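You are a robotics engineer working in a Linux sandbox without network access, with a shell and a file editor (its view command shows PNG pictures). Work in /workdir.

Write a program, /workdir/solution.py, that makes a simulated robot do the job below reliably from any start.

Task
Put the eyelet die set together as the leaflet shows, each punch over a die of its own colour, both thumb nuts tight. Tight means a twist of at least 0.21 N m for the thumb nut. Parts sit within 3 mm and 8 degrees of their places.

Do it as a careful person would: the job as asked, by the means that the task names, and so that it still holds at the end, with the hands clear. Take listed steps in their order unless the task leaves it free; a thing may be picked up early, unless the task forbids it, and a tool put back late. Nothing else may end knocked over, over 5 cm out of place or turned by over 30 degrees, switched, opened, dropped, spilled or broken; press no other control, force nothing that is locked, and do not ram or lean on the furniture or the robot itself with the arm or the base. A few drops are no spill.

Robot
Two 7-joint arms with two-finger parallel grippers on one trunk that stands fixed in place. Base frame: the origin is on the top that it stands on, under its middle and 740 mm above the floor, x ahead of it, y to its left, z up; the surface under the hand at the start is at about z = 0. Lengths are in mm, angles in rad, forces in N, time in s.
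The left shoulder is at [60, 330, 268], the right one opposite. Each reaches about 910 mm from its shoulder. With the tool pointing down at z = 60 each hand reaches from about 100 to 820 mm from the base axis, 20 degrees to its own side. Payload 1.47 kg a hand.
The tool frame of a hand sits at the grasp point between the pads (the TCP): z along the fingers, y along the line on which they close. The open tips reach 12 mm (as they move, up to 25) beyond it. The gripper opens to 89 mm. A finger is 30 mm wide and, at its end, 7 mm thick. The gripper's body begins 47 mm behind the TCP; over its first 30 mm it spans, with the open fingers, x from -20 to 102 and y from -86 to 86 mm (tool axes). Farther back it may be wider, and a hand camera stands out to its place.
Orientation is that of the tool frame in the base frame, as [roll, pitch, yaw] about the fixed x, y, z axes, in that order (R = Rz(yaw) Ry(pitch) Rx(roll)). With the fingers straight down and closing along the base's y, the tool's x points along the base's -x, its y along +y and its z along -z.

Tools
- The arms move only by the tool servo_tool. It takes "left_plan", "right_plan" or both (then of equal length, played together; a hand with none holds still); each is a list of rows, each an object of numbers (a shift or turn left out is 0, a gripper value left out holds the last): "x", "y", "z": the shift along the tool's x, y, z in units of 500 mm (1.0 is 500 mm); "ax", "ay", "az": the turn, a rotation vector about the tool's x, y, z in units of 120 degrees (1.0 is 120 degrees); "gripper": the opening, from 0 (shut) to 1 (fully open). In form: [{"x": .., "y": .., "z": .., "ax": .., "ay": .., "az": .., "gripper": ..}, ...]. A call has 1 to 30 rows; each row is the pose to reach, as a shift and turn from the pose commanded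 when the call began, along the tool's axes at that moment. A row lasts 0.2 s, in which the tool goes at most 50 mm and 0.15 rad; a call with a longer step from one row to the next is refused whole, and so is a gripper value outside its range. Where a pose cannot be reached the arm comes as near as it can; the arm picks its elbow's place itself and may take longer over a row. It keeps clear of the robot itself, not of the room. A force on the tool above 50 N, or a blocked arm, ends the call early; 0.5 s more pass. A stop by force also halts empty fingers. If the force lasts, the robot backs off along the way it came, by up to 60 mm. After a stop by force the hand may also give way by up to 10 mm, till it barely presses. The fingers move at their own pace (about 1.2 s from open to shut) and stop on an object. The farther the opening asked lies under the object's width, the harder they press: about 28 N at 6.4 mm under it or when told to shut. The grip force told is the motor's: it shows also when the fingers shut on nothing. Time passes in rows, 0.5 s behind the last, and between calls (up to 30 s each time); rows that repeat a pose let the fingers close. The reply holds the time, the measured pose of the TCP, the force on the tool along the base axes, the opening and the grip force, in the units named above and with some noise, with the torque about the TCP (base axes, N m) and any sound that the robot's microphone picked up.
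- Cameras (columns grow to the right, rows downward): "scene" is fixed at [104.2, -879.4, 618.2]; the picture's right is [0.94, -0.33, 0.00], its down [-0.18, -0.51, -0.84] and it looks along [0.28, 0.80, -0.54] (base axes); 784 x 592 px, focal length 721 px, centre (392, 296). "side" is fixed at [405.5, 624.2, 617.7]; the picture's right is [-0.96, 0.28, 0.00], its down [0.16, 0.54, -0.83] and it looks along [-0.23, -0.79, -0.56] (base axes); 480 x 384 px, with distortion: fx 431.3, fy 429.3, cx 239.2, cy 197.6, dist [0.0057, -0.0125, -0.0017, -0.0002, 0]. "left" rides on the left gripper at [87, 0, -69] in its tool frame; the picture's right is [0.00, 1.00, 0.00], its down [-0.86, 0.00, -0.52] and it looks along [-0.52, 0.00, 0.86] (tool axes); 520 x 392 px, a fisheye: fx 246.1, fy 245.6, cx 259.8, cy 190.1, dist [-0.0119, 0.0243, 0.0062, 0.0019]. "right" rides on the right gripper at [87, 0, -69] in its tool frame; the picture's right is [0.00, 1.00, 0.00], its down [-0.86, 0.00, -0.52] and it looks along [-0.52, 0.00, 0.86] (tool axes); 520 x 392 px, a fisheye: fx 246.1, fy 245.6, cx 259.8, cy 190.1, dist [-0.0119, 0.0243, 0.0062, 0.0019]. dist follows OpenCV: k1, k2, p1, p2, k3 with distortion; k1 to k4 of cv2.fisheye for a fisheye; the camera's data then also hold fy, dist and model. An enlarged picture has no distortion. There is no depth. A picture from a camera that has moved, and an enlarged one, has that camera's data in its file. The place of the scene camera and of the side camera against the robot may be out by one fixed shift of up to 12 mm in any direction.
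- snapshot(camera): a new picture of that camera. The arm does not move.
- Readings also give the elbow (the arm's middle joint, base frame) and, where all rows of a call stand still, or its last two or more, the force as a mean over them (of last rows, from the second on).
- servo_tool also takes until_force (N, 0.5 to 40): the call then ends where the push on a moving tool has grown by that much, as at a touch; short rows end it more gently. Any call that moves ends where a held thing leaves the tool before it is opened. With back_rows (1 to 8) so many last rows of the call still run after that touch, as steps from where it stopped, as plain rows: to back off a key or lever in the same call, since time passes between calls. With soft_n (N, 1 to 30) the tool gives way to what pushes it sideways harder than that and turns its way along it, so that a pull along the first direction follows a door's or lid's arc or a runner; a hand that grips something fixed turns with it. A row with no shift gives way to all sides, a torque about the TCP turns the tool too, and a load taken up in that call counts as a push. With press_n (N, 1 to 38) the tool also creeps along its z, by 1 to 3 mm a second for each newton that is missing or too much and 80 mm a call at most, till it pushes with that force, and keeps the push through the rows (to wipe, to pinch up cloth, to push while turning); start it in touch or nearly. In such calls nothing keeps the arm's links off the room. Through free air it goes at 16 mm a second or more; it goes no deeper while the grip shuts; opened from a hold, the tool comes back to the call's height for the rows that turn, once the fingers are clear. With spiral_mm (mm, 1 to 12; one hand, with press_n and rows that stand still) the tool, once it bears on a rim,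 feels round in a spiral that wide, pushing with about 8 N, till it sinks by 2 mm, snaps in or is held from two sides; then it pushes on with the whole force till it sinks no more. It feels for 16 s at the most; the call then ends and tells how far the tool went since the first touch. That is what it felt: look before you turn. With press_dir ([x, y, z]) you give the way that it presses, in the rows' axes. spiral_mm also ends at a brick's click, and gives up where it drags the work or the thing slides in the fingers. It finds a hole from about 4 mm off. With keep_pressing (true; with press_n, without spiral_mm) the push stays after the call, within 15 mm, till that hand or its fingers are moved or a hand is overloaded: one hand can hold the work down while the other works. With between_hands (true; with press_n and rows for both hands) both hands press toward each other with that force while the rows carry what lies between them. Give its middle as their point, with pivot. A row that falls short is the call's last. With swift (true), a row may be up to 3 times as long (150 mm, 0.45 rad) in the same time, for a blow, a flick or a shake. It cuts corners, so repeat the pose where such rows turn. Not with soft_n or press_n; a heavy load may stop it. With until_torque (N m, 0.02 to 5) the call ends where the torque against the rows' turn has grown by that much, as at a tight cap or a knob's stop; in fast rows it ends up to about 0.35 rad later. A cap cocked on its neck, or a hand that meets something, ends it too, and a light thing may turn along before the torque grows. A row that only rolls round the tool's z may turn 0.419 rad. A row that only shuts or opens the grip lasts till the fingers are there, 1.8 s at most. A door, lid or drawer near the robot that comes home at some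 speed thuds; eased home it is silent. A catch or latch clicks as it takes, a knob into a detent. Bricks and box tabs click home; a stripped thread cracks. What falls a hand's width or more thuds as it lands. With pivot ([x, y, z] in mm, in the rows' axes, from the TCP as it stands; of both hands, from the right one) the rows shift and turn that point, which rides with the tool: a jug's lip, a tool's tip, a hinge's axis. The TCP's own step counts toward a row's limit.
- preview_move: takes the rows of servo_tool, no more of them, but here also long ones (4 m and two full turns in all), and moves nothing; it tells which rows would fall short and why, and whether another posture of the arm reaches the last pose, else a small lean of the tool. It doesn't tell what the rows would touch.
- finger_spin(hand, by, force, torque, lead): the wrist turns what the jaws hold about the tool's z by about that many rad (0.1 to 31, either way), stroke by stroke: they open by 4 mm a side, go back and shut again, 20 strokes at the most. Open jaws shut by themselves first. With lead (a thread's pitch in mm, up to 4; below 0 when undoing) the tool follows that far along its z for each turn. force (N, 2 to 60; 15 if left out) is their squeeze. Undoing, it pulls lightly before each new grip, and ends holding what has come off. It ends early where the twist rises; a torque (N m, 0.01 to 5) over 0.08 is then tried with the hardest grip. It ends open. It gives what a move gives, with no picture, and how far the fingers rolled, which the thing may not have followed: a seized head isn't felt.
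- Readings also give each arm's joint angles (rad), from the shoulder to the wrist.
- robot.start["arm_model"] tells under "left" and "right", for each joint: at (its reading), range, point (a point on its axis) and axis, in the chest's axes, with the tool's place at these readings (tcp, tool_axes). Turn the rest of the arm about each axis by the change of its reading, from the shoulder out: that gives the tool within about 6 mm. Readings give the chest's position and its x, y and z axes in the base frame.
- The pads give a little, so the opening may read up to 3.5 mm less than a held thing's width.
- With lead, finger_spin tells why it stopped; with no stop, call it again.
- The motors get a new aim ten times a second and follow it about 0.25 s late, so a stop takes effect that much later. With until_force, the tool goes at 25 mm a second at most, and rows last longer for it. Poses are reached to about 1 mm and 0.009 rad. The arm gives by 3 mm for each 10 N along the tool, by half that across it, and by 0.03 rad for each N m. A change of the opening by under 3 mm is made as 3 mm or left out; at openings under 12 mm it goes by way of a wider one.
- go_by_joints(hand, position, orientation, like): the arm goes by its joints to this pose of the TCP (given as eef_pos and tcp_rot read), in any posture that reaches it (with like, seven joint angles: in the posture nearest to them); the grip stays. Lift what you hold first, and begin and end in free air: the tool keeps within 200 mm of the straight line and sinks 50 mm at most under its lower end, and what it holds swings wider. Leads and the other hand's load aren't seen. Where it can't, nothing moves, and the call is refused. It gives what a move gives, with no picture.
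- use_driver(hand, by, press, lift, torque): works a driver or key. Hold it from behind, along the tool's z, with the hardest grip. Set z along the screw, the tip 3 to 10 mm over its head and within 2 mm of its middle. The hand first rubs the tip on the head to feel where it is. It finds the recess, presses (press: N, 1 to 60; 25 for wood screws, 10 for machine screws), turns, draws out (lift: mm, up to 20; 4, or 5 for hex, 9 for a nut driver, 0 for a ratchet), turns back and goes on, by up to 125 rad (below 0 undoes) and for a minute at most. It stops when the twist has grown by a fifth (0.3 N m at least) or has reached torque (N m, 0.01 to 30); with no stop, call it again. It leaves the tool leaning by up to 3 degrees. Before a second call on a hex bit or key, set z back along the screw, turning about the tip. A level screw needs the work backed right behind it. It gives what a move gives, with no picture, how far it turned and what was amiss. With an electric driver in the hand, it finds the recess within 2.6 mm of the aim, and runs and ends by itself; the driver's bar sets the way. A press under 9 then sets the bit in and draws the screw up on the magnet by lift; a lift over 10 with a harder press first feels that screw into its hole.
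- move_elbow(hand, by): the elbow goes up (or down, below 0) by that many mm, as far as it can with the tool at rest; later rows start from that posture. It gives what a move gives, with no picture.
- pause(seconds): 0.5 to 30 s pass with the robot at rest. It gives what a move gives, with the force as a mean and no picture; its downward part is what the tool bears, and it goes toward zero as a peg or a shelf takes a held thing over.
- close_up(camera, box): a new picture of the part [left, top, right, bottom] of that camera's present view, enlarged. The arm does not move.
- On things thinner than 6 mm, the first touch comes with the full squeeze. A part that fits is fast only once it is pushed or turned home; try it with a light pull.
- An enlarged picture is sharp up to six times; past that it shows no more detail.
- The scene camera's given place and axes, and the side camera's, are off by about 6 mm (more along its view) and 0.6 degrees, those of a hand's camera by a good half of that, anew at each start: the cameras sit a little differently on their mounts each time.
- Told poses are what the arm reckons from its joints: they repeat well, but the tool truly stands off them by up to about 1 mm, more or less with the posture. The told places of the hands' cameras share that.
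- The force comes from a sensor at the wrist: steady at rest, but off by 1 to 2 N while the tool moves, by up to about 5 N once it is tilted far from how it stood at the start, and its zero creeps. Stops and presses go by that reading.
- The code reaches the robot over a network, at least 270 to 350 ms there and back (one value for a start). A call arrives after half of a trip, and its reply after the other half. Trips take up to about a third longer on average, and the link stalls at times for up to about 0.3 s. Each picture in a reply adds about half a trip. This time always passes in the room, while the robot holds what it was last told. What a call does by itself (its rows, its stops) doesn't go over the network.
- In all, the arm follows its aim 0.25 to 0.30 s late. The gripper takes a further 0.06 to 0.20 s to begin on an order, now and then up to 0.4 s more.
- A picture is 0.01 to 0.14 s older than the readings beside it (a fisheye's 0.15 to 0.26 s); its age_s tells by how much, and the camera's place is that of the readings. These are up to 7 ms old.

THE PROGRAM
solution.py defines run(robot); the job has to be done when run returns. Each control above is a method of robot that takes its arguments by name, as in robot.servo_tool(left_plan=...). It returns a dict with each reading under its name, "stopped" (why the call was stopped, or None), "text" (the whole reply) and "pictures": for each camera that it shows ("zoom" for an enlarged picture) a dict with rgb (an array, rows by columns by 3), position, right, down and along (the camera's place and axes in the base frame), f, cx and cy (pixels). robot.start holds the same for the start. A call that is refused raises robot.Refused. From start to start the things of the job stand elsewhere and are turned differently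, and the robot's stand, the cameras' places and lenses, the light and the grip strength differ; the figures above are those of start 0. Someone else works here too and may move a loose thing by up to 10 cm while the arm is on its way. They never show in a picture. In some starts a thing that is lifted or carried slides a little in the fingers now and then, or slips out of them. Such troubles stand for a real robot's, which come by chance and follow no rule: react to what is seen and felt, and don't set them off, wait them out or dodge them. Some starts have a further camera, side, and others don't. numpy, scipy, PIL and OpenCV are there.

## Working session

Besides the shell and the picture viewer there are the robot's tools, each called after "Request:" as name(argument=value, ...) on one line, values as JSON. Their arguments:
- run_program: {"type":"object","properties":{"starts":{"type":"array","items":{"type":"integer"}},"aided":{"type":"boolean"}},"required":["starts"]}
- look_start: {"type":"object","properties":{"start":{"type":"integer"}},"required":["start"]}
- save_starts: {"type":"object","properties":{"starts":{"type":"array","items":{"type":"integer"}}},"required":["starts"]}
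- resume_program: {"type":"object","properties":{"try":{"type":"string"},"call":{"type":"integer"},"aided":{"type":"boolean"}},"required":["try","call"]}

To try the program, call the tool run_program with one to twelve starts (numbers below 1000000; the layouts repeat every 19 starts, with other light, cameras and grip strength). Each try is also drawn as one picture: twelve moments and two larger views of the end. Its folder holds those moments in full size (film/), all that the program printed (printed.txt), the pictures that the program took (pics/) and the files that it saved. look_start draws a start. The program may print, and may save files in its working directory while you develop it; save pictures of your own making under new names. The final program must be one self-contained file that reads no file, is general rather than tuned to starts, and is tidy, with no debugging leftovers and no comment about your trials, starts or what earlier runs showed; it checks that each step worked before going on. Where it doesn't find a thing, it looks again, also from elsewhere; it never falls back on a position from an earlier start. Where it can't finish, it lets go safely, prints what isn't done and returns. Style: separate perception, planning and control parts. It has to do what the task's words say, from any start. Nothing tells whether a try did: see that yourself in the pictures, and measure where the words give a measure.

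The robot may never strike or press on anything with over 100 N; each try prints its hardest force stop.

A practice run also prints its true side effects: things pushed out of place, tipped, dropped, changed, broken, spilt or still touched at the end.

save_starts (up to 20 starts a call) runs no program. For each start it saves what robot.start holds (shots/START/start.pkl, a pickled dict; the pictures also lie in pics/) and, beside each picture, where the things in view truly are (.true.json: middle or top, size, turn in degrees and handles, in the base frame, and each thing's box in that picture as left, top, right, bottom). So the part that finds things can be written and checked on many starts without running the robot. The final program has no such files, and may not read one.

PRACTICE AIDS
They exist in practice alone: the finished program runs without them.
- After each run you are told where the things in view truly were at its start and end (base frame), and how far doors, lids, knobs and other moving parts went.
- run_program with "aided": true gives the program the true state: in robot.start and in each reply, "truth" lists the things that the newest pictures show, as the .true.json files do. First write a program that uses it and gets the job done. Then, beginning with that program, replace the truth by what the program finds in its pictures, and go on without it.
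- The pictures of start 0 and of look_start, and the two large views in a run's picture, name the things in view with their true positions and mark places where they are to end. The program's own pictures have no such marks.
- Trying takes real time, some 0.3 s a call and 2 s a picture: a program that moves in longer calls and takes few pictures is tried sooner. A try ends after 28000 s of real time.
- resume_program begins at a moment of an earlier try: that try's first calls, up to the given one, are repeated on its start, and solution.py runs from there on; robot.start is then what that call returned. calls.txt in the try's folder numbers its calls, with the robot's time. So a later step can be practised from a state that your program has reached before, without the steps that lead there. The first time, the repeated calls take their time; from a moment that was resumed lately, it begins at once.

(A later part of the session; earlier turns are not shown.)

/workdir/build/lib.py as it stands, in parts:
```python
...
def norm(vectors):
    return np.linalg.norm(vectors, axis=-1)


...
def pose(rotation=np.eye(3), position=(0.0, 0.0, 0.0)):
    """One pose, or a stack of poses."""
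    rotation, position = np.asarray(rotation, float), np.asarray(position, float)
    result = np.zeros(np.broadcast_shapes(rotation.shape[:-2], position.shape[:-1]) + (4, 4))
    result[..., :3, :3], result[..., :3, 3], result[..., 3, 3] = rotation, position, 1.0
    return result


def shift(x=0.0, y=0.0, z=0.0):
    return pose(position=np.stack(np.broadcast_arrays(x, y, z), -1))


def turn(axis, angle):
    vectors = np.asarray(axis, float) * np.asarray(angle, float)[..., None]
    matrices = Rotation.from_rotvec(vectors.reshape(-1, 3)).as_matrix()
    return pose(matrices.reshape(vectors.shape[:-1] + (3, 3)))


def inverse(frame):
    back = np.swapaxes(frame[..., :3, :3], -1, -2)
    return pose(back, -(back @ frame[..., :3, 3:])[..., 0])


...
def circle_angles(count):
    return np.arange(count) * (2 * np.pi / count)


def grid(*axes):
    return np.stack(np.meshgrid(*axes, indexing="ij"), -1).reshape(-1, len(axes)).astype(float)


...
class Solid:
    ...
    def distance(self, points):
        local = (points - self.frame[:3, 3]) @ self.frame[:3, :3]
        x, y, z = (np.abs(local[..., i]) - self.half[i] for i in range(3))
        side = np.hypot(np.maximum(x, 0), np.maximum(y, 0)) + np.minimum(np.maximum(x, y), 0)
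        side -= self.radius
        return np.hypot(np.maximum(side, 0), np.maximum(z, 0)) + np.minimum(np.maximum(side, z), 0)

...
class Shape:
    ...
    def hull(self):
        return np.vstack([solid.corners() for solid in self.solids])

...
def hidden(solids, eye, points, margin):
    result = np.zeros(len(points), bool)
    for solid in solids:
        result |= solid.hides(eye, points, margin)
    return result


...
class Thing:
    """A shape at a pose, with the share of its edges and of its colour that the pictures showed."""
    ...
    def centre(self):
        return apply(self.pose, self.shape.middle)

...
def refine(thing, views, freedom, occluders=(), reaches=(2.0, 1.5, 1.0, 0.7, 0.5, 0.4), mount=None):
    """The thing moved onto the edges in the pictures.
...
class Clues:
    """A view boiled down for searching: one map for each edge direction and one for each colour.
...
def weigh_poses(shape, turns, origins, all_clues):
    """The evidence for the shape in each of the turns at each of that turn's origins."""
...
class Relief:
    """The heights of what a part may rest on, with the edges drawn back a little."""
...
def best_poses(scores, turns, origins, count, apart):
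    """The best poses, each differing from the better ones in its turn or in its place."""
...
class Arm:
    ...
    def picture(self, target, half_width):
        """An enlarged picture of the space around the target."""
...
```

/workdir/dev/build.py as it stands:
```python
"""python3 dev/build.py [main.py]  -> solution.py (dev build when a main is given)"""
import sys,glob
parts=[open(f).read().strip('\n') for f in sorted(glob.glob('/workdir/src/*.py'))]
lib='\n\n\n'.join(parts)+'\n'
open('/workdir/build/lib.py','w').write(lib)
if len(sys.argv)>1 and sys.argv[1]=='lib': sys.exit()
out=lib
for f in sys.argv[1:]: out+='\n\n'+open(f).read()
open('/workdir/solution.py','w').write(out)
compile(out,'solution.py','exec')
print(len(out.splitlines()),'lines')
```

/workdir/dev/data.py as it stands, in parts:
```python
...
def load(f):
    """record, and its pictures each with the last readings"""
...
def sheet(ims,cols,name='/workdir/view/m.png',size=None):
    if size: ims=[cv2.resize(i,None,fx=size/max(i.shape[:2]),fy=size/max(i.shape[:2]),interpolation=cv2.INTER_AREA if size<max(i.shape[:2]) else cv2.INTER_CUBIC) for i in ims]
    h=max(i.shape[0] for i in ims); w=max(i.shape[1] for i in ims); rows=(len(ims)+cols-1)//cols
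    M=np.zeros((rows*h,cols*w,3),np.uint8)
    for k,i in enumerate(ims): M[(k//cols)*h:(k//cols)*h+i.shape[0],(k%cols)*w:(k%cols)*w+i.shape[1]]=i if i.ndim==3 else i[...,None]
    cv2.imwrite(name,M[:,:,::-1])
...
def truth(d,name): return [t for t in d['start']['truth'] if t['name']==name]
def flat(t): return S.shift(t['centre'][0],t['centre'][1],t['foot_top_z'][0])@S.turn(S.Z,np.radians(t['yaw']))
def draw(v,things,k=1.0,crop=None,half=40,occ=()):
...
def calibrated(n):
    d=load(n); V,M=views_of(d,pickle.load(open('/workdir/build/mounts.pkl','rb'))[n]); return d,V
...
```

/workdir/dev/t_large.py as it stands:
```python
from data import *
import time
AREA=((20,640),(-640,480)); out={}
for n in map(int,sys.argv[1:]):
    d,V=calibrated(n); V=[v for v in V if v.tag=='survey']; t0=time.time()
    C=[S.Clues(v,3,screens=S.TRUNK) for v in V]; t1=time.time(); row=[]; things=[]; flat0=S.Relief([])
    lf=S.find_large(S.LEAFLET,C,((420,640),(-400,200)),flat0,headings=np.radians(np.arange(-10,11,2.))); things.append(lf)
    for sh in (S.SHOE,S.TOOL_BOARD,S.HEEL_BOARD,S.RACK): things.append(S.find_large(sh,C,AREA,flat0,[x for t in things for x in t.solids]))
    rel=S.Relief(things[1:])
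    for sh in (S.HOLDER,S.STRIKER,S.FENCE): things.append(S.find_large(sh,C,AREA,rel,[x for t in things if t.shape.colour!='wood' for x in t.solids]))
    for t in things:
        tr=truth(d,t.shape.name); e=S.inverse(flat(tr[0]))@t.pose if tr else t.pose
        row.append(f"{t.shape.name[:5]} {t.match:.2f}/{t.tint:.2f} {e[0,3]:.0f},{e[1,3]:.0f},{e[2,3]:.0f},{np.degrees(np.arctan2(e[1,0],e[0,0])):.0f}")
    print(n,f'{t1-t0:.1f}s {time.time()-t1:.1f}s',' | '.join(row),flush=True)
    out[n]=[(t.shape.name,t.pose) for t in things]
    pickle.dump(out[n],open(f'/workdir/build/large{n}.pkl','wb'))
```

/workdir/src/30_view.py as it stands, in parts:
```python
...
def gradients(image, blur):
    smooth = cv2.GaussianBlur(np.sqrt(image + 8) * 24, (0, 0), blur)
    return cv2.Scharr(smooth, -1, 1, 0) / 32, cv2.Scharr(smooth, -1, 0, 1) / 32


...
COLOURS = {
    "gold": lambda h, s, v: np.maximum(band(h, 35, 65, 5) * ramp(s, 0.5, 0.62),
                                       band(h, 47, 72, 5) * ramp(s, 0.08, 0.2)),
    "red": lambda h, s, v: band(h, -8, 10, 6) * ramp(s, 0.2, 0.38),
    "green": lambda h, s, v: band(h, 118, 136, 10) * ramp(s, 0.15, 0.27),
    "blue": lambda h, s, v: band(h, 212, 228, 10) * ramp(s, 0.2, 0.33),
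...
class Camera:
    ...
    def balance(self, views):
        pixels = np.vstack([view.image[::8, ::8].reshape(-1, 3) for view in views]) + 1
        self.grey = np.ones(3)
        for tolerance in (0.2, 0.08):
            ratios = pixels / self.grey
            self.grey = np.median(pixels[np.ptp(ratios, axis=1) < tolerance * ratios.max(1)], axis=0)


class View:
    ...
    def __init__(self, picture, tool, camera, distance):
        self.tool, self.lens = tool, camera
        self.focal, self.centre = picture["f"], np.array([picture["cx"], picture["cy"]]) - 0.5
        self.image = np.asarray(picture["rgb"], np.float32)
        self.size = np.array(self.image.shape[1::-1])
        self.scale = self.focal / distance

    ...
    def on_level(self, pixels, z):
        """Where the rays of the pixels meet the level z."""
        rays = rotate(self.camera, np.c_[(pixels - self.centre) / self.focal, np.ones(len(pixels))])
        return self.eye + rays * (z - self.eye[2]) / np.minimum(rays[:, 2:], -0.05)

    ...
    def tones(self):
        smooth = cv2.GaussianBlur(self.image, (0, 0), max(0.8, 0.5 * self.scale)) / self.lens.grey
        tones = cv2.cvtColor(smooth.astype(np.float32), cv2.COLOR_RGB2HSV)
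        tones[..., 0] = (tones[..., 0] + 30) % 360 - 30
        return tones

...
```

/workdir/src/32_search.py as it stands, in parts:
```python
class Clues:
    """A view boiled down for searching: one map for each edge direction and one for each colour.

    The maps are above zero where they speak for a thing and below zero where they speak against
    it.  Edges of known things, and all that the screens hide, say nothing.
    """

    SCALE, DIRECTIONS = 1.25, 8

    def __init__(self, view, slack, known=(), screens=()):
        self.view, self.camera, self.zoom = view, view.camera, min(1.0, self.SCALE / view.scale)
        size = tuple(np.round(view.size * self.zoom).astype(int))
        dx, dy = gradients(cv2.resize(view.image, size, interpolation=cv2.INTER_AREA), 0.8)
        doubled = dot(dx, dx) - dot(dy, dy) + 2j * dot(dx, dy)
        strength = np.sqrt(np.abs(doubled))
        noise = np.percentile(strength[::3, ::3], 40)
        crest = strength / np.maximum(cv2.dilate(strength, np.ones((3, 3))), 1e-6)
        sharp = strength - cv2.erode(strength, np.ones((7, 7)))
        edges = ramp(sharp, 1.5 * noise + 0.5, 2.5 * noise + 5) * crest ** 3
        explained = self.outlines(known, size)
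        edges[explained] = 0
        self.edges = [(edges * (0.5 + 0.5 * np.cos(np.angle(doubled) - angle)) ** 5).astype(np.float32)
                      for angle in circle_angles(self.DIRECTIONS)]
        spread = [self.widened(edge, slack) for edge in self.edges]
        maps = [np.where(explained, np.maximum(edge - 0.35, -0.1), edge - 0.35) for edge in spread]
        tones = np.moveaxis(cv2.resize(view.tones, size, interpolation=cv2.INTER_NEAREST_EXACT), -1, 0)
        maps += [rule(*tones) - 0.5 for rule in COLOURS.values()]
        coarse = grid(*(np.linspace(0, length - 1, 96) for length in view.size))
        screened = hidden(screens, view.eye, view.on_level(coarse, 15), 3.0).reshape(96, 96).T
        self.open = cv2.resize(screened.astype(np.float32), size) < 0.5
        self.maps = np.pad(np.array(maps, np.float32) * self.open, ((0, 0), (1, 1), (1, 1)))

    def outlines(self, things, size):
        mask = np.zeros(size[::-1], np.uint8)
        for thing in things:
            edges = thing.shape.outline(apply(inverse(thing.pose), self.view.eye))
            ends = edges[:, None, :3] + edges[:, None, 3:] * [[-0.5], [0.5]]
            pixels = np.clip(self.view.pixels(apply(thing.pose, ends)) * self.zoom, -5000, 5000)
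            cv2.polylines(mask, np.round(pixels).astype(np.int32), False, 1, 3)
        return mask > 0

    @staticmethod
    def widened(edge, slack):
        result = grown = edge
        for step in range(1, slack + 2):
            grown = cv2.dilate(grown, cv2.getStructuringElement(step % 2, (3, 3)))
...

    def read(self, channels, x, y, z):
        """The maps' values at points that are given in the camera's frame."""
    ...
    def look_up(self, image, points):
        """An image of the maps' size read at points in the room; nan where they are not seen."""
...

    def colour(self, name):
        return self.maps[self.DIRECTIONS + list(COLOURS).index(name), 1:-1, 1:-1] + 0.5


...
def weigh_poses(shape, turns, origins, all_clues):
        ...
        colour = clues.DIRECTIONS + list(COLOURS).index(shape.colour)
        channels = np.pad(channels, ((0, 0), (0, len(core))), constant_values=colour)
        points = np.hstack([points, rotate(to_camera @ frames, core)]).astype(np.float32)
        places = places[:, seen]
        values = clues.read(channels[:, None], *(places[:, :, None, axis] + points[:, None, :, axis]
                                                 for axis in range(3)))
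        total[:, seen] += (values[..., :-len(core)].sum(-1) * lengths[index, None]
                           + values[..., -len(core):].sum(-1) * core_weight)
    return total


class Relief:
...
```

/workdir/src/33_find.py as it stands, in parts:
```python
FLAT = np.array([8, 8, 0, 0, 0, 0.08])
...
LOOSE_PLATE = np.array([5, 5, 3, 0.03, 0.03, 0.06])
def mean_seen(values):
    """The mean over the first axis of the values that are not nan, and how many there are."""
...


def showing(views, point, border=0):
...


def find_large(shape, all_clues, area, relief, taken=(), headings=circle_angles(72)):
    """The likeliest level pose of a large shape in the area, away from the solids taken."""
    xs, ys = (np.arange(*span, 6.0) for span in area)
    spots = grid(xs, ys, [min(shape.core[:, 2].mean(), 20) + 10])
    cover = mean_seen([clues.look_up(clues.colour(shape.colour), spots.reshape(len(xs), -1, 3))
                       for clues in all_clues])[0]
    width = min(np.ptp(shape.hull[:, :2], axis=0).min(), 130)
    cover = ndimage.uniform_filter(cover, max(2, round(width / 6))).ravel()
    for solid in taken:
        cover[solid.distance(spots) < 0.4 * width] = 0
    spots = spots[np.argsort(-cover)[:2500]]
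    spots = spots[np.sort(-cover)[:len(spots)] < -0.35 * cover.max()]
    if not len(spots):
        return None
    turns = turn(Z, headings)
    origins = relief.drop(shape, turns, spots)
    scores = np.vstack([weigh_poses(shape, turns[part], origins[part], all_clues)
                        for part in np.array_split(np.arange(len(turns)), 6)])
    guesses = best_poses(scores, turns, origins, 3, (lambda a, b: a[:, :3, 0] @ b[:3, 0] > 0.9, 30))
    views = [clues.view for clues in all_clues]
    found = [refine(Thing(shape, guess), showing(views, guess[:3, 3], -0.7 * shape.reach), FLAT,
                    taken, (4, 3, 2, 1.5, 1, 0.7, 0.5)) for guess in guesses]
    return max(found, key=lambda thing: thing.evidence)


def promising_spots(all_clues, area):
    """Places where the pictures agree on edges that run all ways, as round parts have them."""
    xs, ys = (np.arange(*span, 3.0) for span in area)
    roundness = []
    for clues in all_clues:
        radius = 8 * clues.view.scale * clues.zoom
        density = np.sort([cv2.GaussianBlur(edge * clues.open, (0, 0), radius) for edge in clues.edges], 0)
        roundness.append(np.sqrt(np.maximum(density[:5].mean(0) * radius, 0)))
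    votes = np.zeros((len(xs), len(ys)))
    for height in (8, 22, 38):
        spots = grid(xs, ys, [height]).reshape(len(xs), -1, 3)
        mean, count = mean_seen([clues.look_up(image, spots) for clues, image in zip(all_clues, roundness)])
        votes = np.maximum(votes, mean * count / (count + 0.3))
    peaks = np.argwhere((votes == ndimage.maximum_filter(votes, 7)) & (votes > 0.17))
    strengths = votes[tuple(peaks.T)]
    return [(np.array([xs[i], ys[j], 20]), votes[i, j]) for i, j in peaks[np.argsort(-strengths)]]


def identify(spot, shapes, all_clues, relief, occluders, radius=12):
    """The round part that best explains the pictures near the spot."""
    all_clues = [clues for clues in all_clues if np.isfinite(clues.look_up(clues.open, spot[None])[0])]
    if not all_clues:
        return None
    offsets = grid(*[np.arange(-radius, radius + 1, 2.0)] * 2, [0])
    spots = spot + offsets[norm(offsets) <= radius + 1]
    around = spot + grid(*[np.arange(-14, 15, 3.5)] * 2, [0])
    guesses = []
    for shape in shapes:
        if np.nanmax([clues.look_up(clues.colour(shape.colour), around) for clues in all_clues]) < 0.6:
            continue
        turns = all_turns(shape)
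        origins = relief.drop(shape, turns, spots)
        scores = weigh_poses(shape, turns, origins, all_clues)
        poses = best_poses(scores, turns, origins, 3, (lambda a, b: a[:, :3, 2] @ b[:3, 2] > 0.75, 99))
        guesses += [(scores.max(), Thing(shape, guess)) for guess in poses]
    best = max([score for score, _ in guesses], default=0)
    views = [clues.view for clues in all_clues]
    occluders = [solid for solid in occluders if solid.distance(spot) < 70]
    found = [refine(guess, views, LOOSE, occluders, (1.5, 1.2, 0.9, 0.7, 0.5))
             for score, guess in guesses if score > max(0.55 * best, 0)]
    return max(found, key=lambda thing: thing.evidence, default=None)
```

```bash
cd /workdir; python3 - <<'E'
p='src/32_search.py'; s=open(p).read()
old=s[s.index("        self.edges = [(edges"):s.index("    def outlines")]
new='''        coarse = grid(*(np.linspace(0, length - 1, 96) for length in view.size))
        screened = hidden(screens, view.eye, view.on_level(coarse, 15), 3.0).reshape(96, 96).T
        self.open = cv2.resize(screened.astype(np.float32), size) < 0.5
        edges = [np.float32(edges * self.open * (0.5 + 0.5 * np.cos(np.angle(doubled) - angle)) ** 5)
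                 for angle in circle_angles(self.DIRECTIONS)]
        radius = 8 * view.scale * self.zoom
        density = np.sort([cv2.GaussianBlur(edge, (0, 0), radius) for edge in edges], 0)
        self.roundness = np.sqrt(np.maximum(density[:5].mean(0) * radius, 0))
        maps = [np.maximum(self.widened(edge, slack), 0.25 * explained) - 0.35 for edge in edges]
        tones = np.moveaxis(cv2.resize(view.tones, size, interpolation=cv2.INTER_NEAREST_EXACT), -1, 0)
        maps += [rule(*tones) - 0.5 for rule in COLOURS.values()]
        self.maps = np.pad(np.int8([100 * image * self.open for image in maps]), ((0, 0), (1, 1), (1, 1)))

'''
s=s.replace(old,new)
s=s.replace("""        return self.maps[self.DIRECTIONS + list(COLOURS).index(name), 1:-1, 1:-1] + 0.5""","""        return self.maps[self.DIRECTIONS + list(COLOURS).index(name), 1:-1, 1:-1] / 100 + 0.5""")
s=s.replace("""    return total

""","""    return total / 100

""")
s=s.replace("one map for each edge direction and one for each colour.\n\n    The maps are above","one map for each edge direction and one for each colour.\n\n    The maps, in per cent, are above")
open(p,'w').write(s)
p='src/33_find.py'; s=open(p).read()
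old=s[s.index("    roundness = []"):s.index("    votes = np.zeros")]
s=s.replace(old,"")
s=s.replace("mean_seen([clues.look_up(image, spots) for clues, image in zip(all_clues, roundness)])","mean_seen([clues.look_up(clues.roundness, spots) for clues in all_clues])")
open(p,'w').write(s)
p='src/30_view.py'; s=open(p).read()
s=s.replace("smooth = cv2.GaussianBlur(np.sqrt(image + 8) * 24, (0, 0), blur)","smooth = cv2.GaussianBlur(np.sqrt(np.float32(image) + 8) * 24, (0, 0), blur)")
s=s.replace("""for view in views]) + 1
""","""for view in views]) + 1.0
""")
s=s.replace("""np.asarray(picture["rgb"], np.float32)""","""np.asarray(picture["rgb"], np.uint8)""")
s=s.replace("""cv2.GaussianBlur(self.image, (0, 0), max(0.8, 0.5 * self.scale)) / self.lens.grey
        tones = cv2.cvtColor(smooth.astype(np.float32), cv2.COLOR_RGB2HSV)""","""cv2.GaussianBlur(np.float32(self.image), (0, 0), max(0.8, 0.5 * self.scale))
        tones = cv2.cvtColor(np.float32(smooth / self.lens.grey), cv2.COLOR_RGB2HSV)""")
open(p,'w').write(s)
E
python3 dev/build.py lib; cd dev
cat > par.sh <<'E'
#!/bin/bash
# par.sh script [layouts...] : one process for each layout, two at a time
s=$1; shift; L="$@"; [ -z "$L" ] && L=$(seq 0 18)
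rm -f /tmp/par_*.txt
echo $L | tr ' ' '\n' | OMP_NUM_THREADS=1 OPENBLAS_NUM_THREADS=1 xargs -P2 -I{} sh -c "python3 $s {} > /tmp/par_{}.txt 2>&1"
for n in $L; do cat /tmp/par_$n.txt; done
E
chmod +x par.sh; ./par.sh t_large.py 7 11 12 13 14 15 16 17 18
```

```text
7 4.1s 11.2s leafl 0.57/0.97 533,-82,0,-2 | die s 0.34/0.86 -1,-0,0,179 | tool  0.55/0.97 343,132,0,0 | heel  0.56/0.98 333,354,0,90 | plate 0.29/0.52 263,-371,0,165 | punch 0.59/1.00 -1,-1,0,-0 | strik 0.60/1.00 -1,-1,0,-0 | edge  0.53/0.99 -1,0,0,0
11 4.1s 10.9s leafl 0.77/0.94 533,-22,0,-0 | die s 0.63/0.88 0,0,0,-0 | tool  0.62/0.99 343,182,0,-0 | heel  0.51/0.99 333,405,0,-90 | plate 0.38/0.56 331,-282,0,-179 | punch 0.78/1.00 0,-0,0,-0 | strik 0.72/0.99 1,-1,0,-0 | edge  0.81/1.00 -0,-0,0,-0
12 4.0s 10.5s leafl 0.81/0.93 529,-118,0,2 | die s 0.60/0.82 0,-1,0,0 | tool  0.58/0.97 342,132,0,-0 | heel  0.52/0.97 332,354,0,90 | plate 0.36/0.48 349,-363,0,9 | punch 0.79/1.00 0,-0,0,-0 | strik 0.69/1.00 1,-0,0,180 | edge  0.85/1.00 0,-1,0,-0
13 3.9s 10.4s leafl 0.58/0.95 527,8,0,0 | die s 0.71/0.88 1,-1,0,0 | tool  0.49/0.97 344,232,0,-0 | heel  0.56/0.97 334,455,0,90 | plate 0.42/0.59 272,-268,0,-7 | punch 0.77/1.00 -1,1,0,-0 | strik 0.71/1.00 -0,0,0,-0 | edge  0.76/0.99 -0,0,0,180
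14 3.7s 10.7s leafl 0.73/0.90 537,-199,0,-0 | die s 0.62/0.81 -1,-0,0,-0 | tool  0.60/0.96 342,32,0,0 | heel  0.44/0.97 332,256,0,90 | plate 0.35/0.50 294,-443,0,6 | punch 0.78/1.00 0,-1,0,-0 | strik 0.66/0.99 1,-1,0,180 | edge  0.80/1.00 0,-1,0,180
15 3.8s 9.1s leafl 0.78/0.83 612,-199,0,0 | die s 0.62/0.83 0,0,0,0 | tool  0.58/0.98 343,32,0,-0 | heel  0.52/0.96 333,255,0,-90 | plate 0.34/0.47 266,-516,0,176 | punch 0.24/0.99 -0,-1,-12,1 | strik 0.70/1.00 -1,-1,0,-180 | edge  0.48/0.78 -24,-1,0,-180
16 3.7s 10.9s leafl 0.63/0.87 516,-179,0,-0 | die s 0.63/0.85 1,1,0,-1 | tool  0.54/0.95 342,82,0,-0 | heel  0.51/0.97 332,305,0,90 | plate 0.36/0.55 353,-367,0,-6 | punch 0.75/1.00 -0,0,0,-0 | strik 0.65/0.99 -0,0,0,180 | edge  0.73/1.00 -0,0,0,-0
17 3.8s 10.0s leafl 0.66/0.82 536,-106,0,-1 | die s 0.66/0.84 1,0,0,-0 | tool  0.60/0.97 342,132,0,-0 | heel  0.59/0.98 333,354,0,90 | plate 0.36/0.56 390,-372,0,-5 | punch 0.84/1.00 0,0,0,0 | strik 0.73/1.00 1,0,0,0 | edge  0.84/1.00 1,1,0,-180
18 3.6s 10.4s leafl 0.51/0.93 486,-51,0,-0 | die s 0.62/0.85 1,-0,0,-0 | tool  0.53/0.97 285,173,0,1 | heel  0.46/0.99 283,405,0,90 | plate 0.39/0.54 310,-313,0,-175 | punch 0.73/1.00 0,1,0,-0 | strik 0.66/1.00 0,-0,0,180 | edge  0.82/1.00 0,-0,0,-0
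```

```bash
cd /workdir; python3 - <<'E'
p='src/33_find.py'; s=open(p).read()
old=s[s.index("def find_large"):s.index("def promising_spots")]
new='''def solids_of(things):
    return [solid for thing in things for solid in thing.solids]


def either_way(thing, views, occluders, **options):
    """The better fit of a nearly symmetric thing and of the same thing turned half round."""
    guesses = [Thing(thing.shape, thing.pose @ turn(Z, angle)) for angle in (0, np.pi)]
    return max((refine(guess, views, occluders=occluders, **options) for guess in guesses),
               key=lambda fit: fit.evidence)


def find_large(shape, all_clues, area, others=(), levels=(0,), headings=circle_angles(72)):
    """The likeliest level pose of a large shape in the area, apart from the other things."""
    xs, ys = (np.arange(*span, 6.0) for span in area)
    spots = grid(xs, ys, [20])
    cover = mean_seen([clues.look_up(clues.colour(shape.colour), spots.reshape(len(xs), -1, 3))
                       for clues in all_clues])[0]
    width = min(np.ptp(shape.hull[:, :2], axis=0).min(), 130)
    cover = ndimage.uniform_filter(cover, max(2, round(width / 6))).ravel()
    for solid in solids_of(other for other in others if other.shape.colour == shape.colour):
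        cover[solid.distance(spots) < 0.4 * width] = 0
    order = np.argsort(-cover)[:2500 // len(levels)]
    spots = spots[order[cover[order] > 0.35 * cover.max()]]
    if not len(spots):
        return None
    turns = turn(Z, headings)
    origins = np.vstack([spots * [1, 1, 0] + level * Z for level in levels])
    origins = np.broadcast_to(origins, (len(turns),) + origins.shape)
    scores = np.vstack([weigh_poses(shape, turns[part], origins[part], all_clues)
                        for part in np.array_split(np.arange(len(turns)), 6)])
    alike = (lambda a, b: np.abs(a[:, :3, 0] @ b[:3, 0]) > 0.9, 30)
    views, occluders = [clues.view for clues in all_clues], solids_of(others)
    freedom = FLAT if len(levels) == 1 else LOOSE_PLATE
    found = [refine(Thing(shape, guess), showing(views, guess[:3, 3], -0.7 * shape.reach), freedom,
                    occluders, (5, 4, 3, 2, 1.5, 1, 0.7))
             for guess in best_poses(scores, turns, origins, 3, alike)]
    best = max(found, key=lambda thing: thing.evidence)
    return either_way(best, showing(views, best.centre, -0.7 * shape.reach), occluders,
                      freedom=freedom, reaches=(3, 2, 1.5, 1, 0.7, 0.5))


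'''
s=s.replace(old,new)
open(p,'w').write(s)
E
cat > dev/t_large.py <<'E'
from data import *
import time
AREA=((20,640),(-660,480)); out={}
for n in map(int,sys.argv[1:]):
    d,V=calibrated(n); V=[v for v in V if v.tag=='survey']; t0=time.time()
    C=[S.Clues(v,3,screens=S.TRUNK) for v in V]; t1=time.time(); row=[]; things=[]
    lf=S.find_large(S.LEAFLET,C,((420,680),(-400,200)),headings=np.radians(np.arange(-10,11,2.))); things.append(lf)
    for sh in (S.SHOE,S.TOOL_BOARD,S.HEEL_BOARD): things.append(S.find_large(sh,C,AREA,things))
    for sh in (S.HOLDER,S.STRIKER,S.FENCE): things.append(S.find_large(sh,C,AREA,things,(0,10,21)))
    things.append(S.find_large(S.RACK,C,AREA,things))
    for t in things:
        tr=truth(d,t.shape.name); e=S.inverse(flat(tr[0]))@t.pose if tr else t.pose
        row.append(f"{t.shape.name[:5]} {t.match:.2f}/{t.tint:.2f} {e[0,3]:.0f},{e[1,3]:.0f},{e[2,3]:.0f},{np.degrees(np.arctan2(e[1,0],e[0,0])):.0f}")
    print(n,f'{t1-t0:.1f}s {time.time()-t1:.1f}s',' | '.join(row[1:2]+row[4:]),flush=True)
    out[n]=[(t.shape.name,t.pose) for t in things]
    pickle.dump(out[n],open(f'/workdir/build/large{n}.pkl','wb'))
E
python3 dev/build.py lib; cd dev; ./par.sh t_large.py
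```

```text
0 3.7s 13.1s die s 0.73/0.87 1,0,0,1 | punch 0.84/1.00 0,0,-1,-0 | strik 0.74/0.98 -0,-0,-1,-180 | edge  0.78/1.00 -1,-1,0,180 | plate 0.50/0.96 365,-384,0,12
1 3.8s 13.0s die s 0.49/0.84 1,0,0,-0 | punch 0.69/1.00 0,0,0,-0 | strik 0.66/1.00 1,0,-1,-1 | edge  0.76/1.00 1,1,-1,-1 | plate 0.48/0.92 342,-456,0,180
2 3.7s 12.7s die s 0.68/0.86 0,-0,0,-0 | punch 0.82/1.00 0,-0,-0,0 | strik 0.71/0.98 1,0,-1,-180 | edge  0.89/1.00 1,-1,0,-180 | plate 0.55/0.96 326,-417,0,-166
3 3.7s 11.7s die s 0.63/0.83 0,-0,0,0 | punch 0.75/1.00 1,0,2,0 | strik 0.70/1.00 1,-0,-0,0 | edge  0.87/1.00 1,-1,1,180 | plate 0.58/0.89 305,-435,0,-1
4 4.0s 13.3s die s 0.65/0.87 0,-1,0,-0 | punch 0.76/1.00 1,1,0,-0 | strik 0.50/0.93 16,0,1,-0 | edge  0.74/0.99 0,0,0,-0 | plate 0.56/0.93 257,-371,0,-9
5 3.7s 14.3s die s 0.70/0.87 -1,1,0,-0 | punch 0.65/1.00 -0,-1,0,0 | strik 0.70/0.99 -1,-1,0,-180 | edge  0.63/1.00 1,-2,-2,-180 | plate 0.42/0.89 302,-345,0,159
6 4.4s 12.9s die s 0.45/0.85 -1,2,0,-1 | punch 0.65/1.00 -2,1,-0,-0 | strik 0.64/1.00 -2,1,-1,-0 | edge  0.73/0.99 -2,1,-2,-0 | plate 0.49/0.96 318,-446,0,178
7 3.9s 14.3s die s 0.49/0.86 -1,0,0,-0 | punch 0.65/1.00 -1,-1,2,-0 | strik 0.60/1.00 -1,-1,0,180 | edge  0.54/0.99 -1,0,0,-180 | plate 0.46/0.88 263,-372,0,165
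8 3.5s 13.8s die s 0.64/0.88 -0,-0,0,0 | punch 0.70/1.00 -0,0,-1,0 | strik 0.69/0.97 0,-0,-1,-0 | edge  0.78/0.96 -0,1,-1,180 | plate 0.46/0.94 269,-244,0,-168
9 3.7s 13.9s die s 0.60/0.84 -0,0,0,-1 | punch 0.77/1.00 0,1,0,0 | strik 0.68/1.00 1,-0,0,-180 | edge  0.68/1.00 0,0,-0,-180 | plate 0.54/0.96 330,-358,0,167
10 3.6s 11.4s die s 0.69/0.85 -1,-0,0,0 | punch 0.83/1.00 -0,-0,-1,0 | strik 0.72/1.00 0,0,-1,0 | edge  0.87/1.00 -0,-0,-0,0 | plate 0.54/0.97 342,-477,0,-154
11 3.8s 12.7s die s 0.63/0.88 0,0,0,-0 | punch 0.80/1.00 0,-0,0,-0 | strik 0.72/0.99 1,-1,-0,180 | edge  0.83/1.00 -0,-0,-1,-1 | plate 0.51/0.95 331,-283,0,-179
12 3.6s 12.8s die s 0.60/0.82 0,-1,0,0 | punch 0.81/1.00 0,-0,0,-0 | strik 0.70/1.00 1,-0,-0,180 | edge  0.87/1.00 -0,-1,1,180 | plate 0.56/0.95 348,-359,0,9
13 3.7s 12.7s die s 0.74/0.87 1,-1,0,0 | punch 0.78/1.00 -1,0,0,-0 | strik 0.72/1.00 -0,0,0,-0 | edge  0.80/0.99 -0,0,1,180 | plate 0.57/0.97 272,-268,0,-7
14 3.7s 12.7s die s 0.61/0.80 -1,-0,0,-0 | punch 0.78/1.00 -0,-1,-0,-0 | strik 0.69/0.99 1,-0,-1,0 | edge  0.80/1.00 0,-1,0,180 | plate 0.52/0.92 294,-443,0,-174
15 3.7s 11.4s die s 0.63/0.83 0,0,0,0 | punch 0.75/1.00 0,-0,-0,0 | strik 0.75/1.00 -0,-0,-1,0 | edge  0.88/1.00 -0,-0,-2,-180 | plate 0.51/0.92 269,-475,0,-4
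16 3.5s 12.1s die s 0.63/0.85 1,1,0,-1 | punch 0.75/1.00 -0,0,-0,-0 | strik 0.65/0.99 -0,0,0,-0 | edge  0.75/1.00 -0,0,0,-0 | plate 0.53/0.95 353,-368,0,174
17 3.4s 11.6s die s 0.68/0.84 1,0,0,-0 | punch 0.62/0.88 -26,0,1,-180 | strik 0.76/1.00 1,-0,1,-180 | edge  0.91/1.00 1,0,1,-180 | plate 0.57/0.94 390,-373,0,175
18 3.6s 12.3s die s 0.67/0.86 1,-0,0,-0 | punch 0.79/1.00 0,1,1,-0 | strik 0.68/1.00 0,-0,0,180 | edge  0.85/1.00 0,0,1,180 | plate 0.53/0.94 311,-313,0,-175
```

```bash
cd /workdir; python3 - <<'E'
p='src/33_find.py'; s=open(p).read()
old=s[s.index("def either_way"):s.index("def find_large")]
new='''def best_fit(fits):
    return max(fits, key=lambda thing: thing.evidence, default=None)


def slide_and_flip(thing, views, freedom, occluders, slides):
    """A long and nearly symmetric thing fitted anew, also further along itself and end for end."""
    guesses = [thing.pose @ shift(x=slide) @ turn(Z, angle) for slide in slides for angle in (0, np.pi)]
    fits = [refine(Thing(thing.shape, guess), views, freedom, occluders, (3, 2, 1)) for guess in guesses]
    fits.sort(key=lambda fit: -fit.evidence)
    return best_fit(refine(fit, views, freedom, occluders, (2, 1.5, 1, 0.7, 0.5)) for fit in fits[:3])


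'''
s=s.replace(old,new)
old=s[s.index("    best = max(found, key"):s.index("def promising_spots")]
new='''    best = best_fit(found)
    return slide_and_flip(best, showing(views, best.centre, -0.7 * shape.reach), freedom, occluders,
                          np.arange(-27, 28, 9) if len(levels) > 1 else [0])


'''
s=s.replace(old,new)
s=s.replace("    return max(found, key=lambda thing: thing.evidence, default=None)","    return best_fit(found)")
open(p,'w').write(s)
E
python3 dev/build.py lib; cd dev; ./par.sh t_large.py 4 17
cat > t_small.py <<'E'
from data import *
import time
AREA=((20,640),(-660,480))
NAME={'die spring':'spring','nylon collar':'collar'}
SH={s.name:s for s in (S.LEAFLET,S.SHOE,S.TOOL_BOARD,S.HEEL_BOARD,S.RACK,S.HOLDER,S.STRIKER,S.FENCE,*S.ROUND_PARTS)}
def large(n): return [S.Thing(SH[a],b) for a,b in pickle.load(open(f'/workdir/build/large{n}.pkl','rb'))]
def small_truth(d): return [dict(t,name=NAME.get(t['name'],t['name'])) for t in d['start']['truth'] if SH[NAME.get(t['name'],t['name'])].is_round]
if __name__=='__main__':
  for n in map(int,sys.argv[1:]):
    d,V=calibrated(n); V=[v for v in V if v.tag=='survey']; t0=time.time(); L=large(n)
    C=[S.Clues(v,1,known=L,screens=S.TRUNK+S.solids_of([t for t in L if t.shape.colour!='wood'])) for v in V]
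    spots=S.promising_spots(C,AREA); tr=small_truth(d); rel=S.Relief(L[1:]); occ=S.solids_of(L)+S.TRUNK
    print(n,len(spots),'spots',f'{time.time()-t0:.1f}s')
    for t in tr:
        ds=[S.norm(s[:2]-t['centre'][:2]) for s,_ in spots]; k=np.argmin(ds)
        print('  ',t['name'],t['centre'],t['tilt'],'spot',k,f'{ds[k]:.0f} {spots[k][1]:.2f}')
    for s,v in spots:
        t0=time.time(); f=S.identify(s,S.ROUND_PARTS,C,rel,occ)
        if f is None: print('  ',s,f'{v:.2f} none'); continue
        k=np.argmin([S.norm(f.centre-t['centre']) for t in tr]); e=S.norm(f.centre-tr[k]['centre'])
        print('  ',s,f'{v:.2f}',f.shape.name,f.centre.round(),f'tilt {np.degrees(np.arccos(np.clip(f.pose[2,2],-1,1))):.0f} m{f.match:.2f} t{f.tint:.2f} e{f.evidence:.0f}',(tr[k]['name'],tr[k]['tilt'],round(e,1)) if e<20 else '',f'{time.time()-t0:.1f}s')
E
python3 t_small.py 0
```

```text
4 3.5s 15.7s die s 0.65/0.87 0,-1,0,-0 | punch 0.76/1.00 1,1,0,-0 | strik 0.70/1.00 0,1,0,-0 | edge  0.74/0.99 0,0,0,180 | plate 0.55/0.96 256,-371,0,-9
17 3.7s 14.2s die s 0.68/0.84 1,0,0,-0 | punch 0.88/1.00 0,0,1,0 | strik 0.76/1.00 1,-0,1,-180 | edge  0.91/1.00 1,0,1,-180 | plate 0.59/0.93 390,-373,0,-5
0 164 spots 4.2s
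   eyelet die [334.0, -169.0, 13.0] 0 spot 2 4 0.69
   eyelet punch [460.0, 109.0, 7.0] 81 spot 42 19 0.44
   eyelet die [267.0, -112.0, 13.0] 0 spot 4 3 0.68
   eyelet punch [218.0, 187.0, 7.0] 81 spot 17 20 0.56
   hook die [300.0, -52.0, 11.0] 0 spot 0 3 0.71
   hook punch [159.0, -117.0, 22.0] 0 spot 11 4 0.61
   hook die [295.0, -235.0, 11.0] 0 spot 8 7 0.65
   hook punch [290.0, -11.0, 31.0] 0 spot 28 4 0.48
   spring [420.0, 157.0, 31.0] 0 spot 7 8 0.66
   collar [507.0, 84.0, 5.0] 0 spot 9 3 0.64
   spring [329.0, -106.0, 22.0] 0 spot 3 5 0.69
   collar [166.0, 116.0, 5.0] 0 spot 5 4 0.66
   [302. -54.  20.] 0.71 hook die [299. -51.  11.] tilt 3 m0.45 t0.89 e168 ('hook die', 0, np.float64(1.8)) 0.6s
   [329. -99.  20.] 0.70 spring [ 328. -105.   22.] tilt 0 m0.61 t1.00 e422 ('spring', 0, np.float64(1.4)) 0.3s
   [ 338. -171.   20.] 0.69 eyelet die [ 333. -168.   16.] tilt 175 m0.36 t1.00 e109 ('eyelet die', 0, np.float64(3.9)) 0.3s
   [ 329. -111.   20.] 0.69 spring [ 328. -105.   22.] tilt 0 m0.61 t1.00 e421 ('spring', 0, np.float64(1.4)) 0.3s
   [ 269. -114.   20.] 0.68 eyelet die [ 267. -112.   13.] tilt 5 m0.33 t1.00 e88 ('eyelet die', 0, np.float64(0.4)) 0.4s
   [164. 120.  20.] 0.66 collar [164. 118.   9.] tilt 13 m0.49 t0.91 e368 ('collar', 0, np.float64(4.7)) 0.5s
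   [431. 159.  20.] 0.66 spring [418. 158.  31.] tilt 0 m0.49 t0.99 e338 ('spring', 0, np.float64(2.2)) 0.4s
   [419. 165.  20.] 0.66 spring [418. 158.  31.] tilt 1 m0.47 t0.99 e351 ('spring', 0, np.float64(2.1)) 0.5s
   [ 302. -237.   20.] 0.65 hook die [ 294. -235.   13.] tilt 2 m0.39 t0.79 e72 ('hook die', 0, np.float64(2.0)) 0.4s
   [506.  81.  20.] 0.64 collar [505.  84.   7.] tilt 9 m0.54 t0.94 e222 ('collar', 0, np.float64(2.5)) 0.3s
   [317. 438.  20.] 0.63 eyelet die [314. 443.  10.] tilt 91 m0.40 t1.00 e68  0.3s
   [ 161. -120.   20.] 0.61 hook punch [ 159. -117.   22.] tilt 2 m0.45 t0.88 e192 ('hook punch', 0, np.float64(0.6)) 0.6s
   [458. 129.  20.] 0.58 eyelet punch [460. 127.  25.] tilt 178 m0.23 t1.00 e35  0.4s
   [ 206. -177.   20.] 0.58 thumb nut [ 203. -184.    7.] tilt 3 m0.51 t1.00 e328  0.3s
   [614. 447.  20.] 0.57 eyelet punch [613. 453.  12.] tilt 106 m0.54 t0.86 e52  0.2s
   [590. 477.  20.] 0.57 thumb nut [581. 479.  16.] tilt 76 m0.74 t0.79 e88  0.2s
   [245. 477.  20.] 0.56 collar [256. 480.  11.] tilt 90 m0.46 t0.36 e28  0.3s
   [224. 168.  20.] 0.56 eyelet punch [221. 174.  22.] tilt 176 m0.25 t1.00 e63  0.6s
   [26. 18. 20.] 0.55 thumb nut [30. 12. 16.] tilt 77 m0.27 t0.99 e10  0.2s
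   [536. 333.  20.] 0.54 collar [546. 337.  12.] tilt 83 m0.38 t0.88 e76  0.4s
   [449. 423.  20.] 0.52 eyelet punch [445. 429.  18.] tilt 19 m0.16 t1.00 e1  0.3s
   [557. 381.  20.] 0.52 eyelet punch [547. 384.  15.] tilt 98 m0.28 t1.00 e27  0.3s
   [  32. -282.   20.] 0.51 eyelet die [  36. -275.   10.] tilt 79 m0.29 t1.00 e28  0.3s
   [467. 432.  20.] 0.51 eyelet punch [466. 426.  21.] tilt 3 m0.12 t1.00 e-20  0.3s
   [ 113. -330.   20.] 0.50 thumb nut [ 115. -336.   14.] tilt 90 m0.56 t0.30 e90  0.4s
   [ 89. 282.  20.] 0.49 thumb nut [ 99. 290.  17.] tilt 78 m0.44 t0.41 e40  0.3s
   [116. 330.  20.] 0.49 collar [115. 316.  12.] tilt 77 m0.38 t0.93 e56  0.3s
   [  89. -279.   20.] 0.49 collar [  86. -277.   16.] tilt 74 m0.32 t0.90 e42  0.4s
   [290. -15.  20.] 0.48 eyelet punch [288. -10.  30.] tilt 2 m0.44 t0.56 e44 ('hook punch', 0, np.float64(2.3)) 0.6s
   [575.  81.  20.] 0.48 thumb nut [571.  87.  12.] tilt 13 m0.35 t1.00 e73  0.3s
   [320. 282.  20.] 0.48 none
   [431. 435.  20.] 0.48 none
   [407. 285.  20.] 0.48 none
   [ 557. -519.   20.] 0.48 eyelet punch [ 560. -525.   22.] tilt 180 m0.18 t1.00 e4  0.2s
   [215. 207.  20.] 0.47 eyelet punch [217. 194.   9.] tilt 80 m0.25 t1.00 e35 ('eyelet punch', 81, np.float64(7.2)) 0.5s
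   [410. 237.  20.] 0.46 none
   [368. 459.  20.] 0.46 eyelet punch [365. 464.   9.] tilt 89 m0.25 t1.00 e18  0.3s
   [ 26. -24.  20.] 0.46 thumb nut [ 34. -31.  17.] tilt 75 m0.39 t1.00 e32  0.2s
   [347. 273.  20.] 0.46 none
   [407. 324.  20.] 0.46 none
   [ 89. 375.  20.] 0.45 collar [ 89. 379.  13.] tilt 85 m0.37 t0.85 e43  0.2s
   [ 35. 282.  20.] 0.45 eyelet die [ 44. 274.   9.] tilt 95 m0.19 t1.00 e-10  0.3s
   [461.  90.  20.] 0.44 collar [461. 103.  11.] tilt 87 m0.43 t0.47 e64 ('eyelet punch', 81, np.float64(7.6)) 0.4s
   [407. 375.  20.] 0.44 none
   [329.  -3.  20.] 0.44 none
   [557. 429.  20.] 0.43 thumb nut [545. 433.  14.] tilt 92 m0.43 t0.75 e56  0.2s
   [635. 387.  20.] 0.43 eyelet punch [647. 391.  21.] tilt 20 m0.14 t1.00 e-4  0.2s
   [332. 171.  20.] 0.43 none
   [521. 363.  20.] 0.43 collar [532. 359.  14.] tilt 82 m0.51 t0.61 e113  0.4s
   [611. 381.  20.] 0.43 collar [599. 379.  14.] tilt 77 m0.28 t1.00 e20  0.2s
   [ 515. -234.   20.] 0.42 eyelet die [ 529. -230.   11.] tilt 83 m0.23 t1.00 e22  0.3s
   [257. 336.  20.] 0.42 none
   [ 200. -414.   20.] 0.42 none
   [317. 375.  20.] 0.42 none
   [ 428. -453.   20.] 0.41 none
   [ 341. -474.   20.] 0.41 none
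   [ 344. -417.   20.] 0.41 hook punch [ 340. -410.   53.] tilt 149 m0.12 t0.00 e-55  0.2s
   [257. 273.  20.] 0.41 none
   [347. 366.  20.] 0.40 none
   [ 437. -441.   20.] 0.40 none
   [ 284. -534.   20.] 0.40 none
   [ 539. -378.   20.] 0.40 collar [ 548. -376.   11.] tilt 88 m0.45 t0.82 e99  0.3s
   [ 467. -390.   20.] 0.40 eyelet die [ 458. -382.   44.] tilt 112 m0.31 t0.97 e16  0.2s
   [257. 246.  20.] 0.40 none
   [320. 243.  20.] 0.39 thumb nut [309. 248.  41.] tilt 93 m0.34 t1.00 e61  0.3s
   [428. 456.  20.] 0.39 none
   [344. 474.  20.] 0.39 eyelet punch [342. 478.  14.] tilt 99 m0.39 t1.00 e62  0.3s
   [563. 453.  20.] 0.39 eyelet punch [561. 448.  13.] tilt 100 m0.37 t0.77 e16  0.2s
   [ 446. -273.   20.] 0.38 eyelet punch [ 438. -284.   31.] tilt 43 m0.15 t0.11 e-115  0.3s
   [602. 354.  20.] 0.38 collar [591. 346.  11.] tilt 83 m0.41 t1.00 e78  0.2s
   [ 413. -327.   20.] 0.38 none
   [617. 414.  20.] 0.38 collar [608. 420.  14.] tilt 78 m0.57 t0.06 e21  0.2s
   [314. 330.  20.] 0.38 none
   [ 425. -399.   20.] 0.37 none
   [347. 246.  20.] 0.37 none
   [107. 300.  20.] 0.36 collar [112. 308.  14.] tilt 77 m0.31 t0.87 e38  0.5s
   [446. 468.  20.] 0.36 none
   [ 110. -360.   20.] 0.36 collar [ 114. -348.   13.] tilt 80 m0.45 t0.65 e84  0.4s
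   [ 134. -642.   20.] 0.35 eyelet punch [ 139. -652.   19.] tilt 120 m0.19 t1.00 e6  0.2s
   [ 191. -324.   20.] 0.35 none
   [392. 258.  20.] 0.35 none
   [ 323. -348.   20.] 0.35 none
   [ 251. -315.   20.] 0.35 none
   [ 572. -429.   20.] 0.35 none
   [347. 342.  20.] 0.35 none
   [500. 165.  20.] 0.34 none
   [ 359. -624.   20.] 0.34 none
   [605. 324.  20.] 0.34 eyelet punch [597. 334.   8.] tilt 80 m0.27 t1.00 e23  0.2s
   [482. -30.  20.] 0.34 eyelet punch [481. -41.  28.] tilt 75 m0.15 t0.97 e-9  0.2s
   [305. 477.  20.] 0.34 collar [317. 472.  13.] tilt 81 m0.34 t1.00 e23  0.2s
   [ 449. -321.   20.] 0.33 eyelet punch [ 445. -315.   57.] tilt 154 m0.06 t0.43 e-89  0.2s
   [257. 366.  20.] 0.33 none
   [287. 168.  20.] 0.33 none
   [302. 261.  20.] 0.32 thumb nut [308. 265.  44.] tilt 93 m0.40 t1.00 e106  0.3s
   [392. 351.  20.] 0.32 none
   [ 581. -504.   20.] 0.32 none
   [ 56. 390.  20.] 0.32 thumb nut [ 64. 400.  16.] tilt 76 m0.27 t0.95 e14  0.2s
   [ 422. -249.   20.] 0.32 eyelet die [ 427. -262.    8.] tilt 79 m0.23 t1.00 e15  0.3s
   [302. 351.  20.] 0.31 none
   [446.  -9.  20.] 0.31 none
   [245.  -6.  20.] 0.31 none
   [ 485. -453.   20.] 0.31 none
   [ 269. -384.   20.] 0.31 none
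   [ 263. -495.   20.] 0.30 none
   [ 266. -357.   20.] 0.30 none
   [530.  36.  20.] 0.30 collar [532.  26.  13.] tilt 94 m0.32 t1.00 e47  0.9s
   [464. 192.  20.] 0.29 none
   [ 119. -126.   20.] 0.28 none
   [ 284. -477.   20.] 0.28 none
   [257. 150.  20.] 0.28 none
   [521. 264.  20.] 0.28 none
   [257.  15.  20.] 0.28 none
   [344.  45.  20.] 0.27 none
   [ 578. -375.   20.] 0.27 eyelet punch [ 567. -377.   12.] tilt 100 m0.28 t1.00 e30  0.3s
   [ 632. -468.   20.] 0.27 none
   [446. 225.  20.] 0.27 none
   [ 461. -348.   20.] 0.27 none
   [ 566. -465.   20.] 0.27 none
   [ 218. -357.   20.] 0.27 none
   [527. 405.  20.] 0.27 eyelet punch [529. 411.   7.] tilt 82 m0.33 t1.00 e42  0.3s
   [ 323. -621.   20.] 0.26 none
   [257. 105.  20.] 0.26 none
   [ 509. -564.   20.] 0.25 none
   [257.  63.  20.] 0.25 none
   [ 71. 228.  20.] 0.25 none
   [209. -24.  20.] 0.25 none
   [287.  48.  20.] 0.25 none
   [ 440. -558.   20.] 0.25 none
   [479. 318.  20.] 0.25 none
   [ 278. -447.   20.] 0.25 none
   [ 155. -276.   20.] 0.24 none
   [344. 111.  20.] 0.24 none
   [242. 219.  20.] 0.24 none
   [ 113. -174.   20.] 0.24 none
   [242. 393.  20.] 0.23 none
   [ 470. -657.   20.] 0.23 eyelet punch [ 464. -657.   24.] tilt 151 m0.26 t1.00 e17  0.2s
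   [ 575. -555.   20.] 0.23 eyelet punch [ 586. -561.   21.] tilt 18 m0.17 t1.00 e4  0.2s
   [ 68. 432.  20.] 0.22 none
   [ 440. -651.   20.] 0.22 none
   [ 401. -555.   20.] 0.22 none
   [  98. -393.   20.] 0.21 eyelet punch [  98. -387.   23.] tilt 150 m0.10 t1.00 e-16  0.3s
   [134. -72.  20.] 0.21 none
   [119. -33.  20.] 0.21 none
   [167. -45.  20.] 0.21 none
   [317. 105.  20.] 0.20 none
   [530. 450.  20.] 0.20 eyelet die [543. 449.  11.] tilt 78 m0.32 t1.00 e40  0.3s
   [ 173. -363.   20.] 0.20 none
   [440.  45.  20.] 0.20 none
   [560. 258.  20.] 0.20 none
   [440.  15.  20.] 0.20 none
   [ 503. -189.   20.] 0.20 none
   [ 71. -27.  20.] 0.20 thumb nut [ 67. -18.  15.] tilt 84 m0.35 t0.99 e25  0.2s
   [ 182. -489.   20.] 0.19 none
   [ 104. -246.   20.] 0.19 none
   [638. 231.  20.] 0.19 none
   [395. -42.  20.] 0.19 eyelet punch [402. -47.  42.] tilt 152 m0.09 t0.98 e-33  0.3s
   [ 500. -111.   20.] 0.19 eyelet punch [ 512. -114.   24.] tilt 83 m0.19 t1.00 e-5  0.4s
   [533. -69.  20.] 0.19 collar [540. -72.  12.] tilt 97 m0.49 t1.00 e65  0.2s
   [317.  63.  20.] 0.18 none
   [ 164. -207.   20.] 0.18 none
   [ 386. -477.   20.] 0.18 none
   [ 503. -150.   20.] 0.17 eyelet punch [ 510. -154.   31.] tilt 59 m0.19 t0.97 e-2  0.3s
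   [ 266. -660.   20.] 0.17 eyelet die [ 278. -660.   15.] tilt 34 m0.21 t1.00 e4  0.5s
   [533. -36.  20.] 0.17 collar [537. -42.  12.] tilt 95 m0.46 t0.84 e40  0.3s
```

```bash
cd /workdir/dev; cat > /tmp/v.py <<'E'
import sys; sys.path.insert(0,'/workdir/dev')
from t_small import *
n=int(sys.argv[1]); d,V=calibrated(n); L=large(n); tr=small_truth(d)
ims=[]
for t in tr:
    if t['name'].startswith('eyelet') or t['name']=='hook punch':
        c=np.array(t['centre']); vs=[v for v in S.showing([v for v in V if v.tag=='survey'],c,10)][:4]
        for v in vs: ims.append(draw(v,[],k=190,crop=c,half=45))
        ims+= [np.zeros_like(ims[0])]*(4-len(vs))
sheet(ims,8)
E
python3 /tmp/v.py 0
```

```text
(no output)
```

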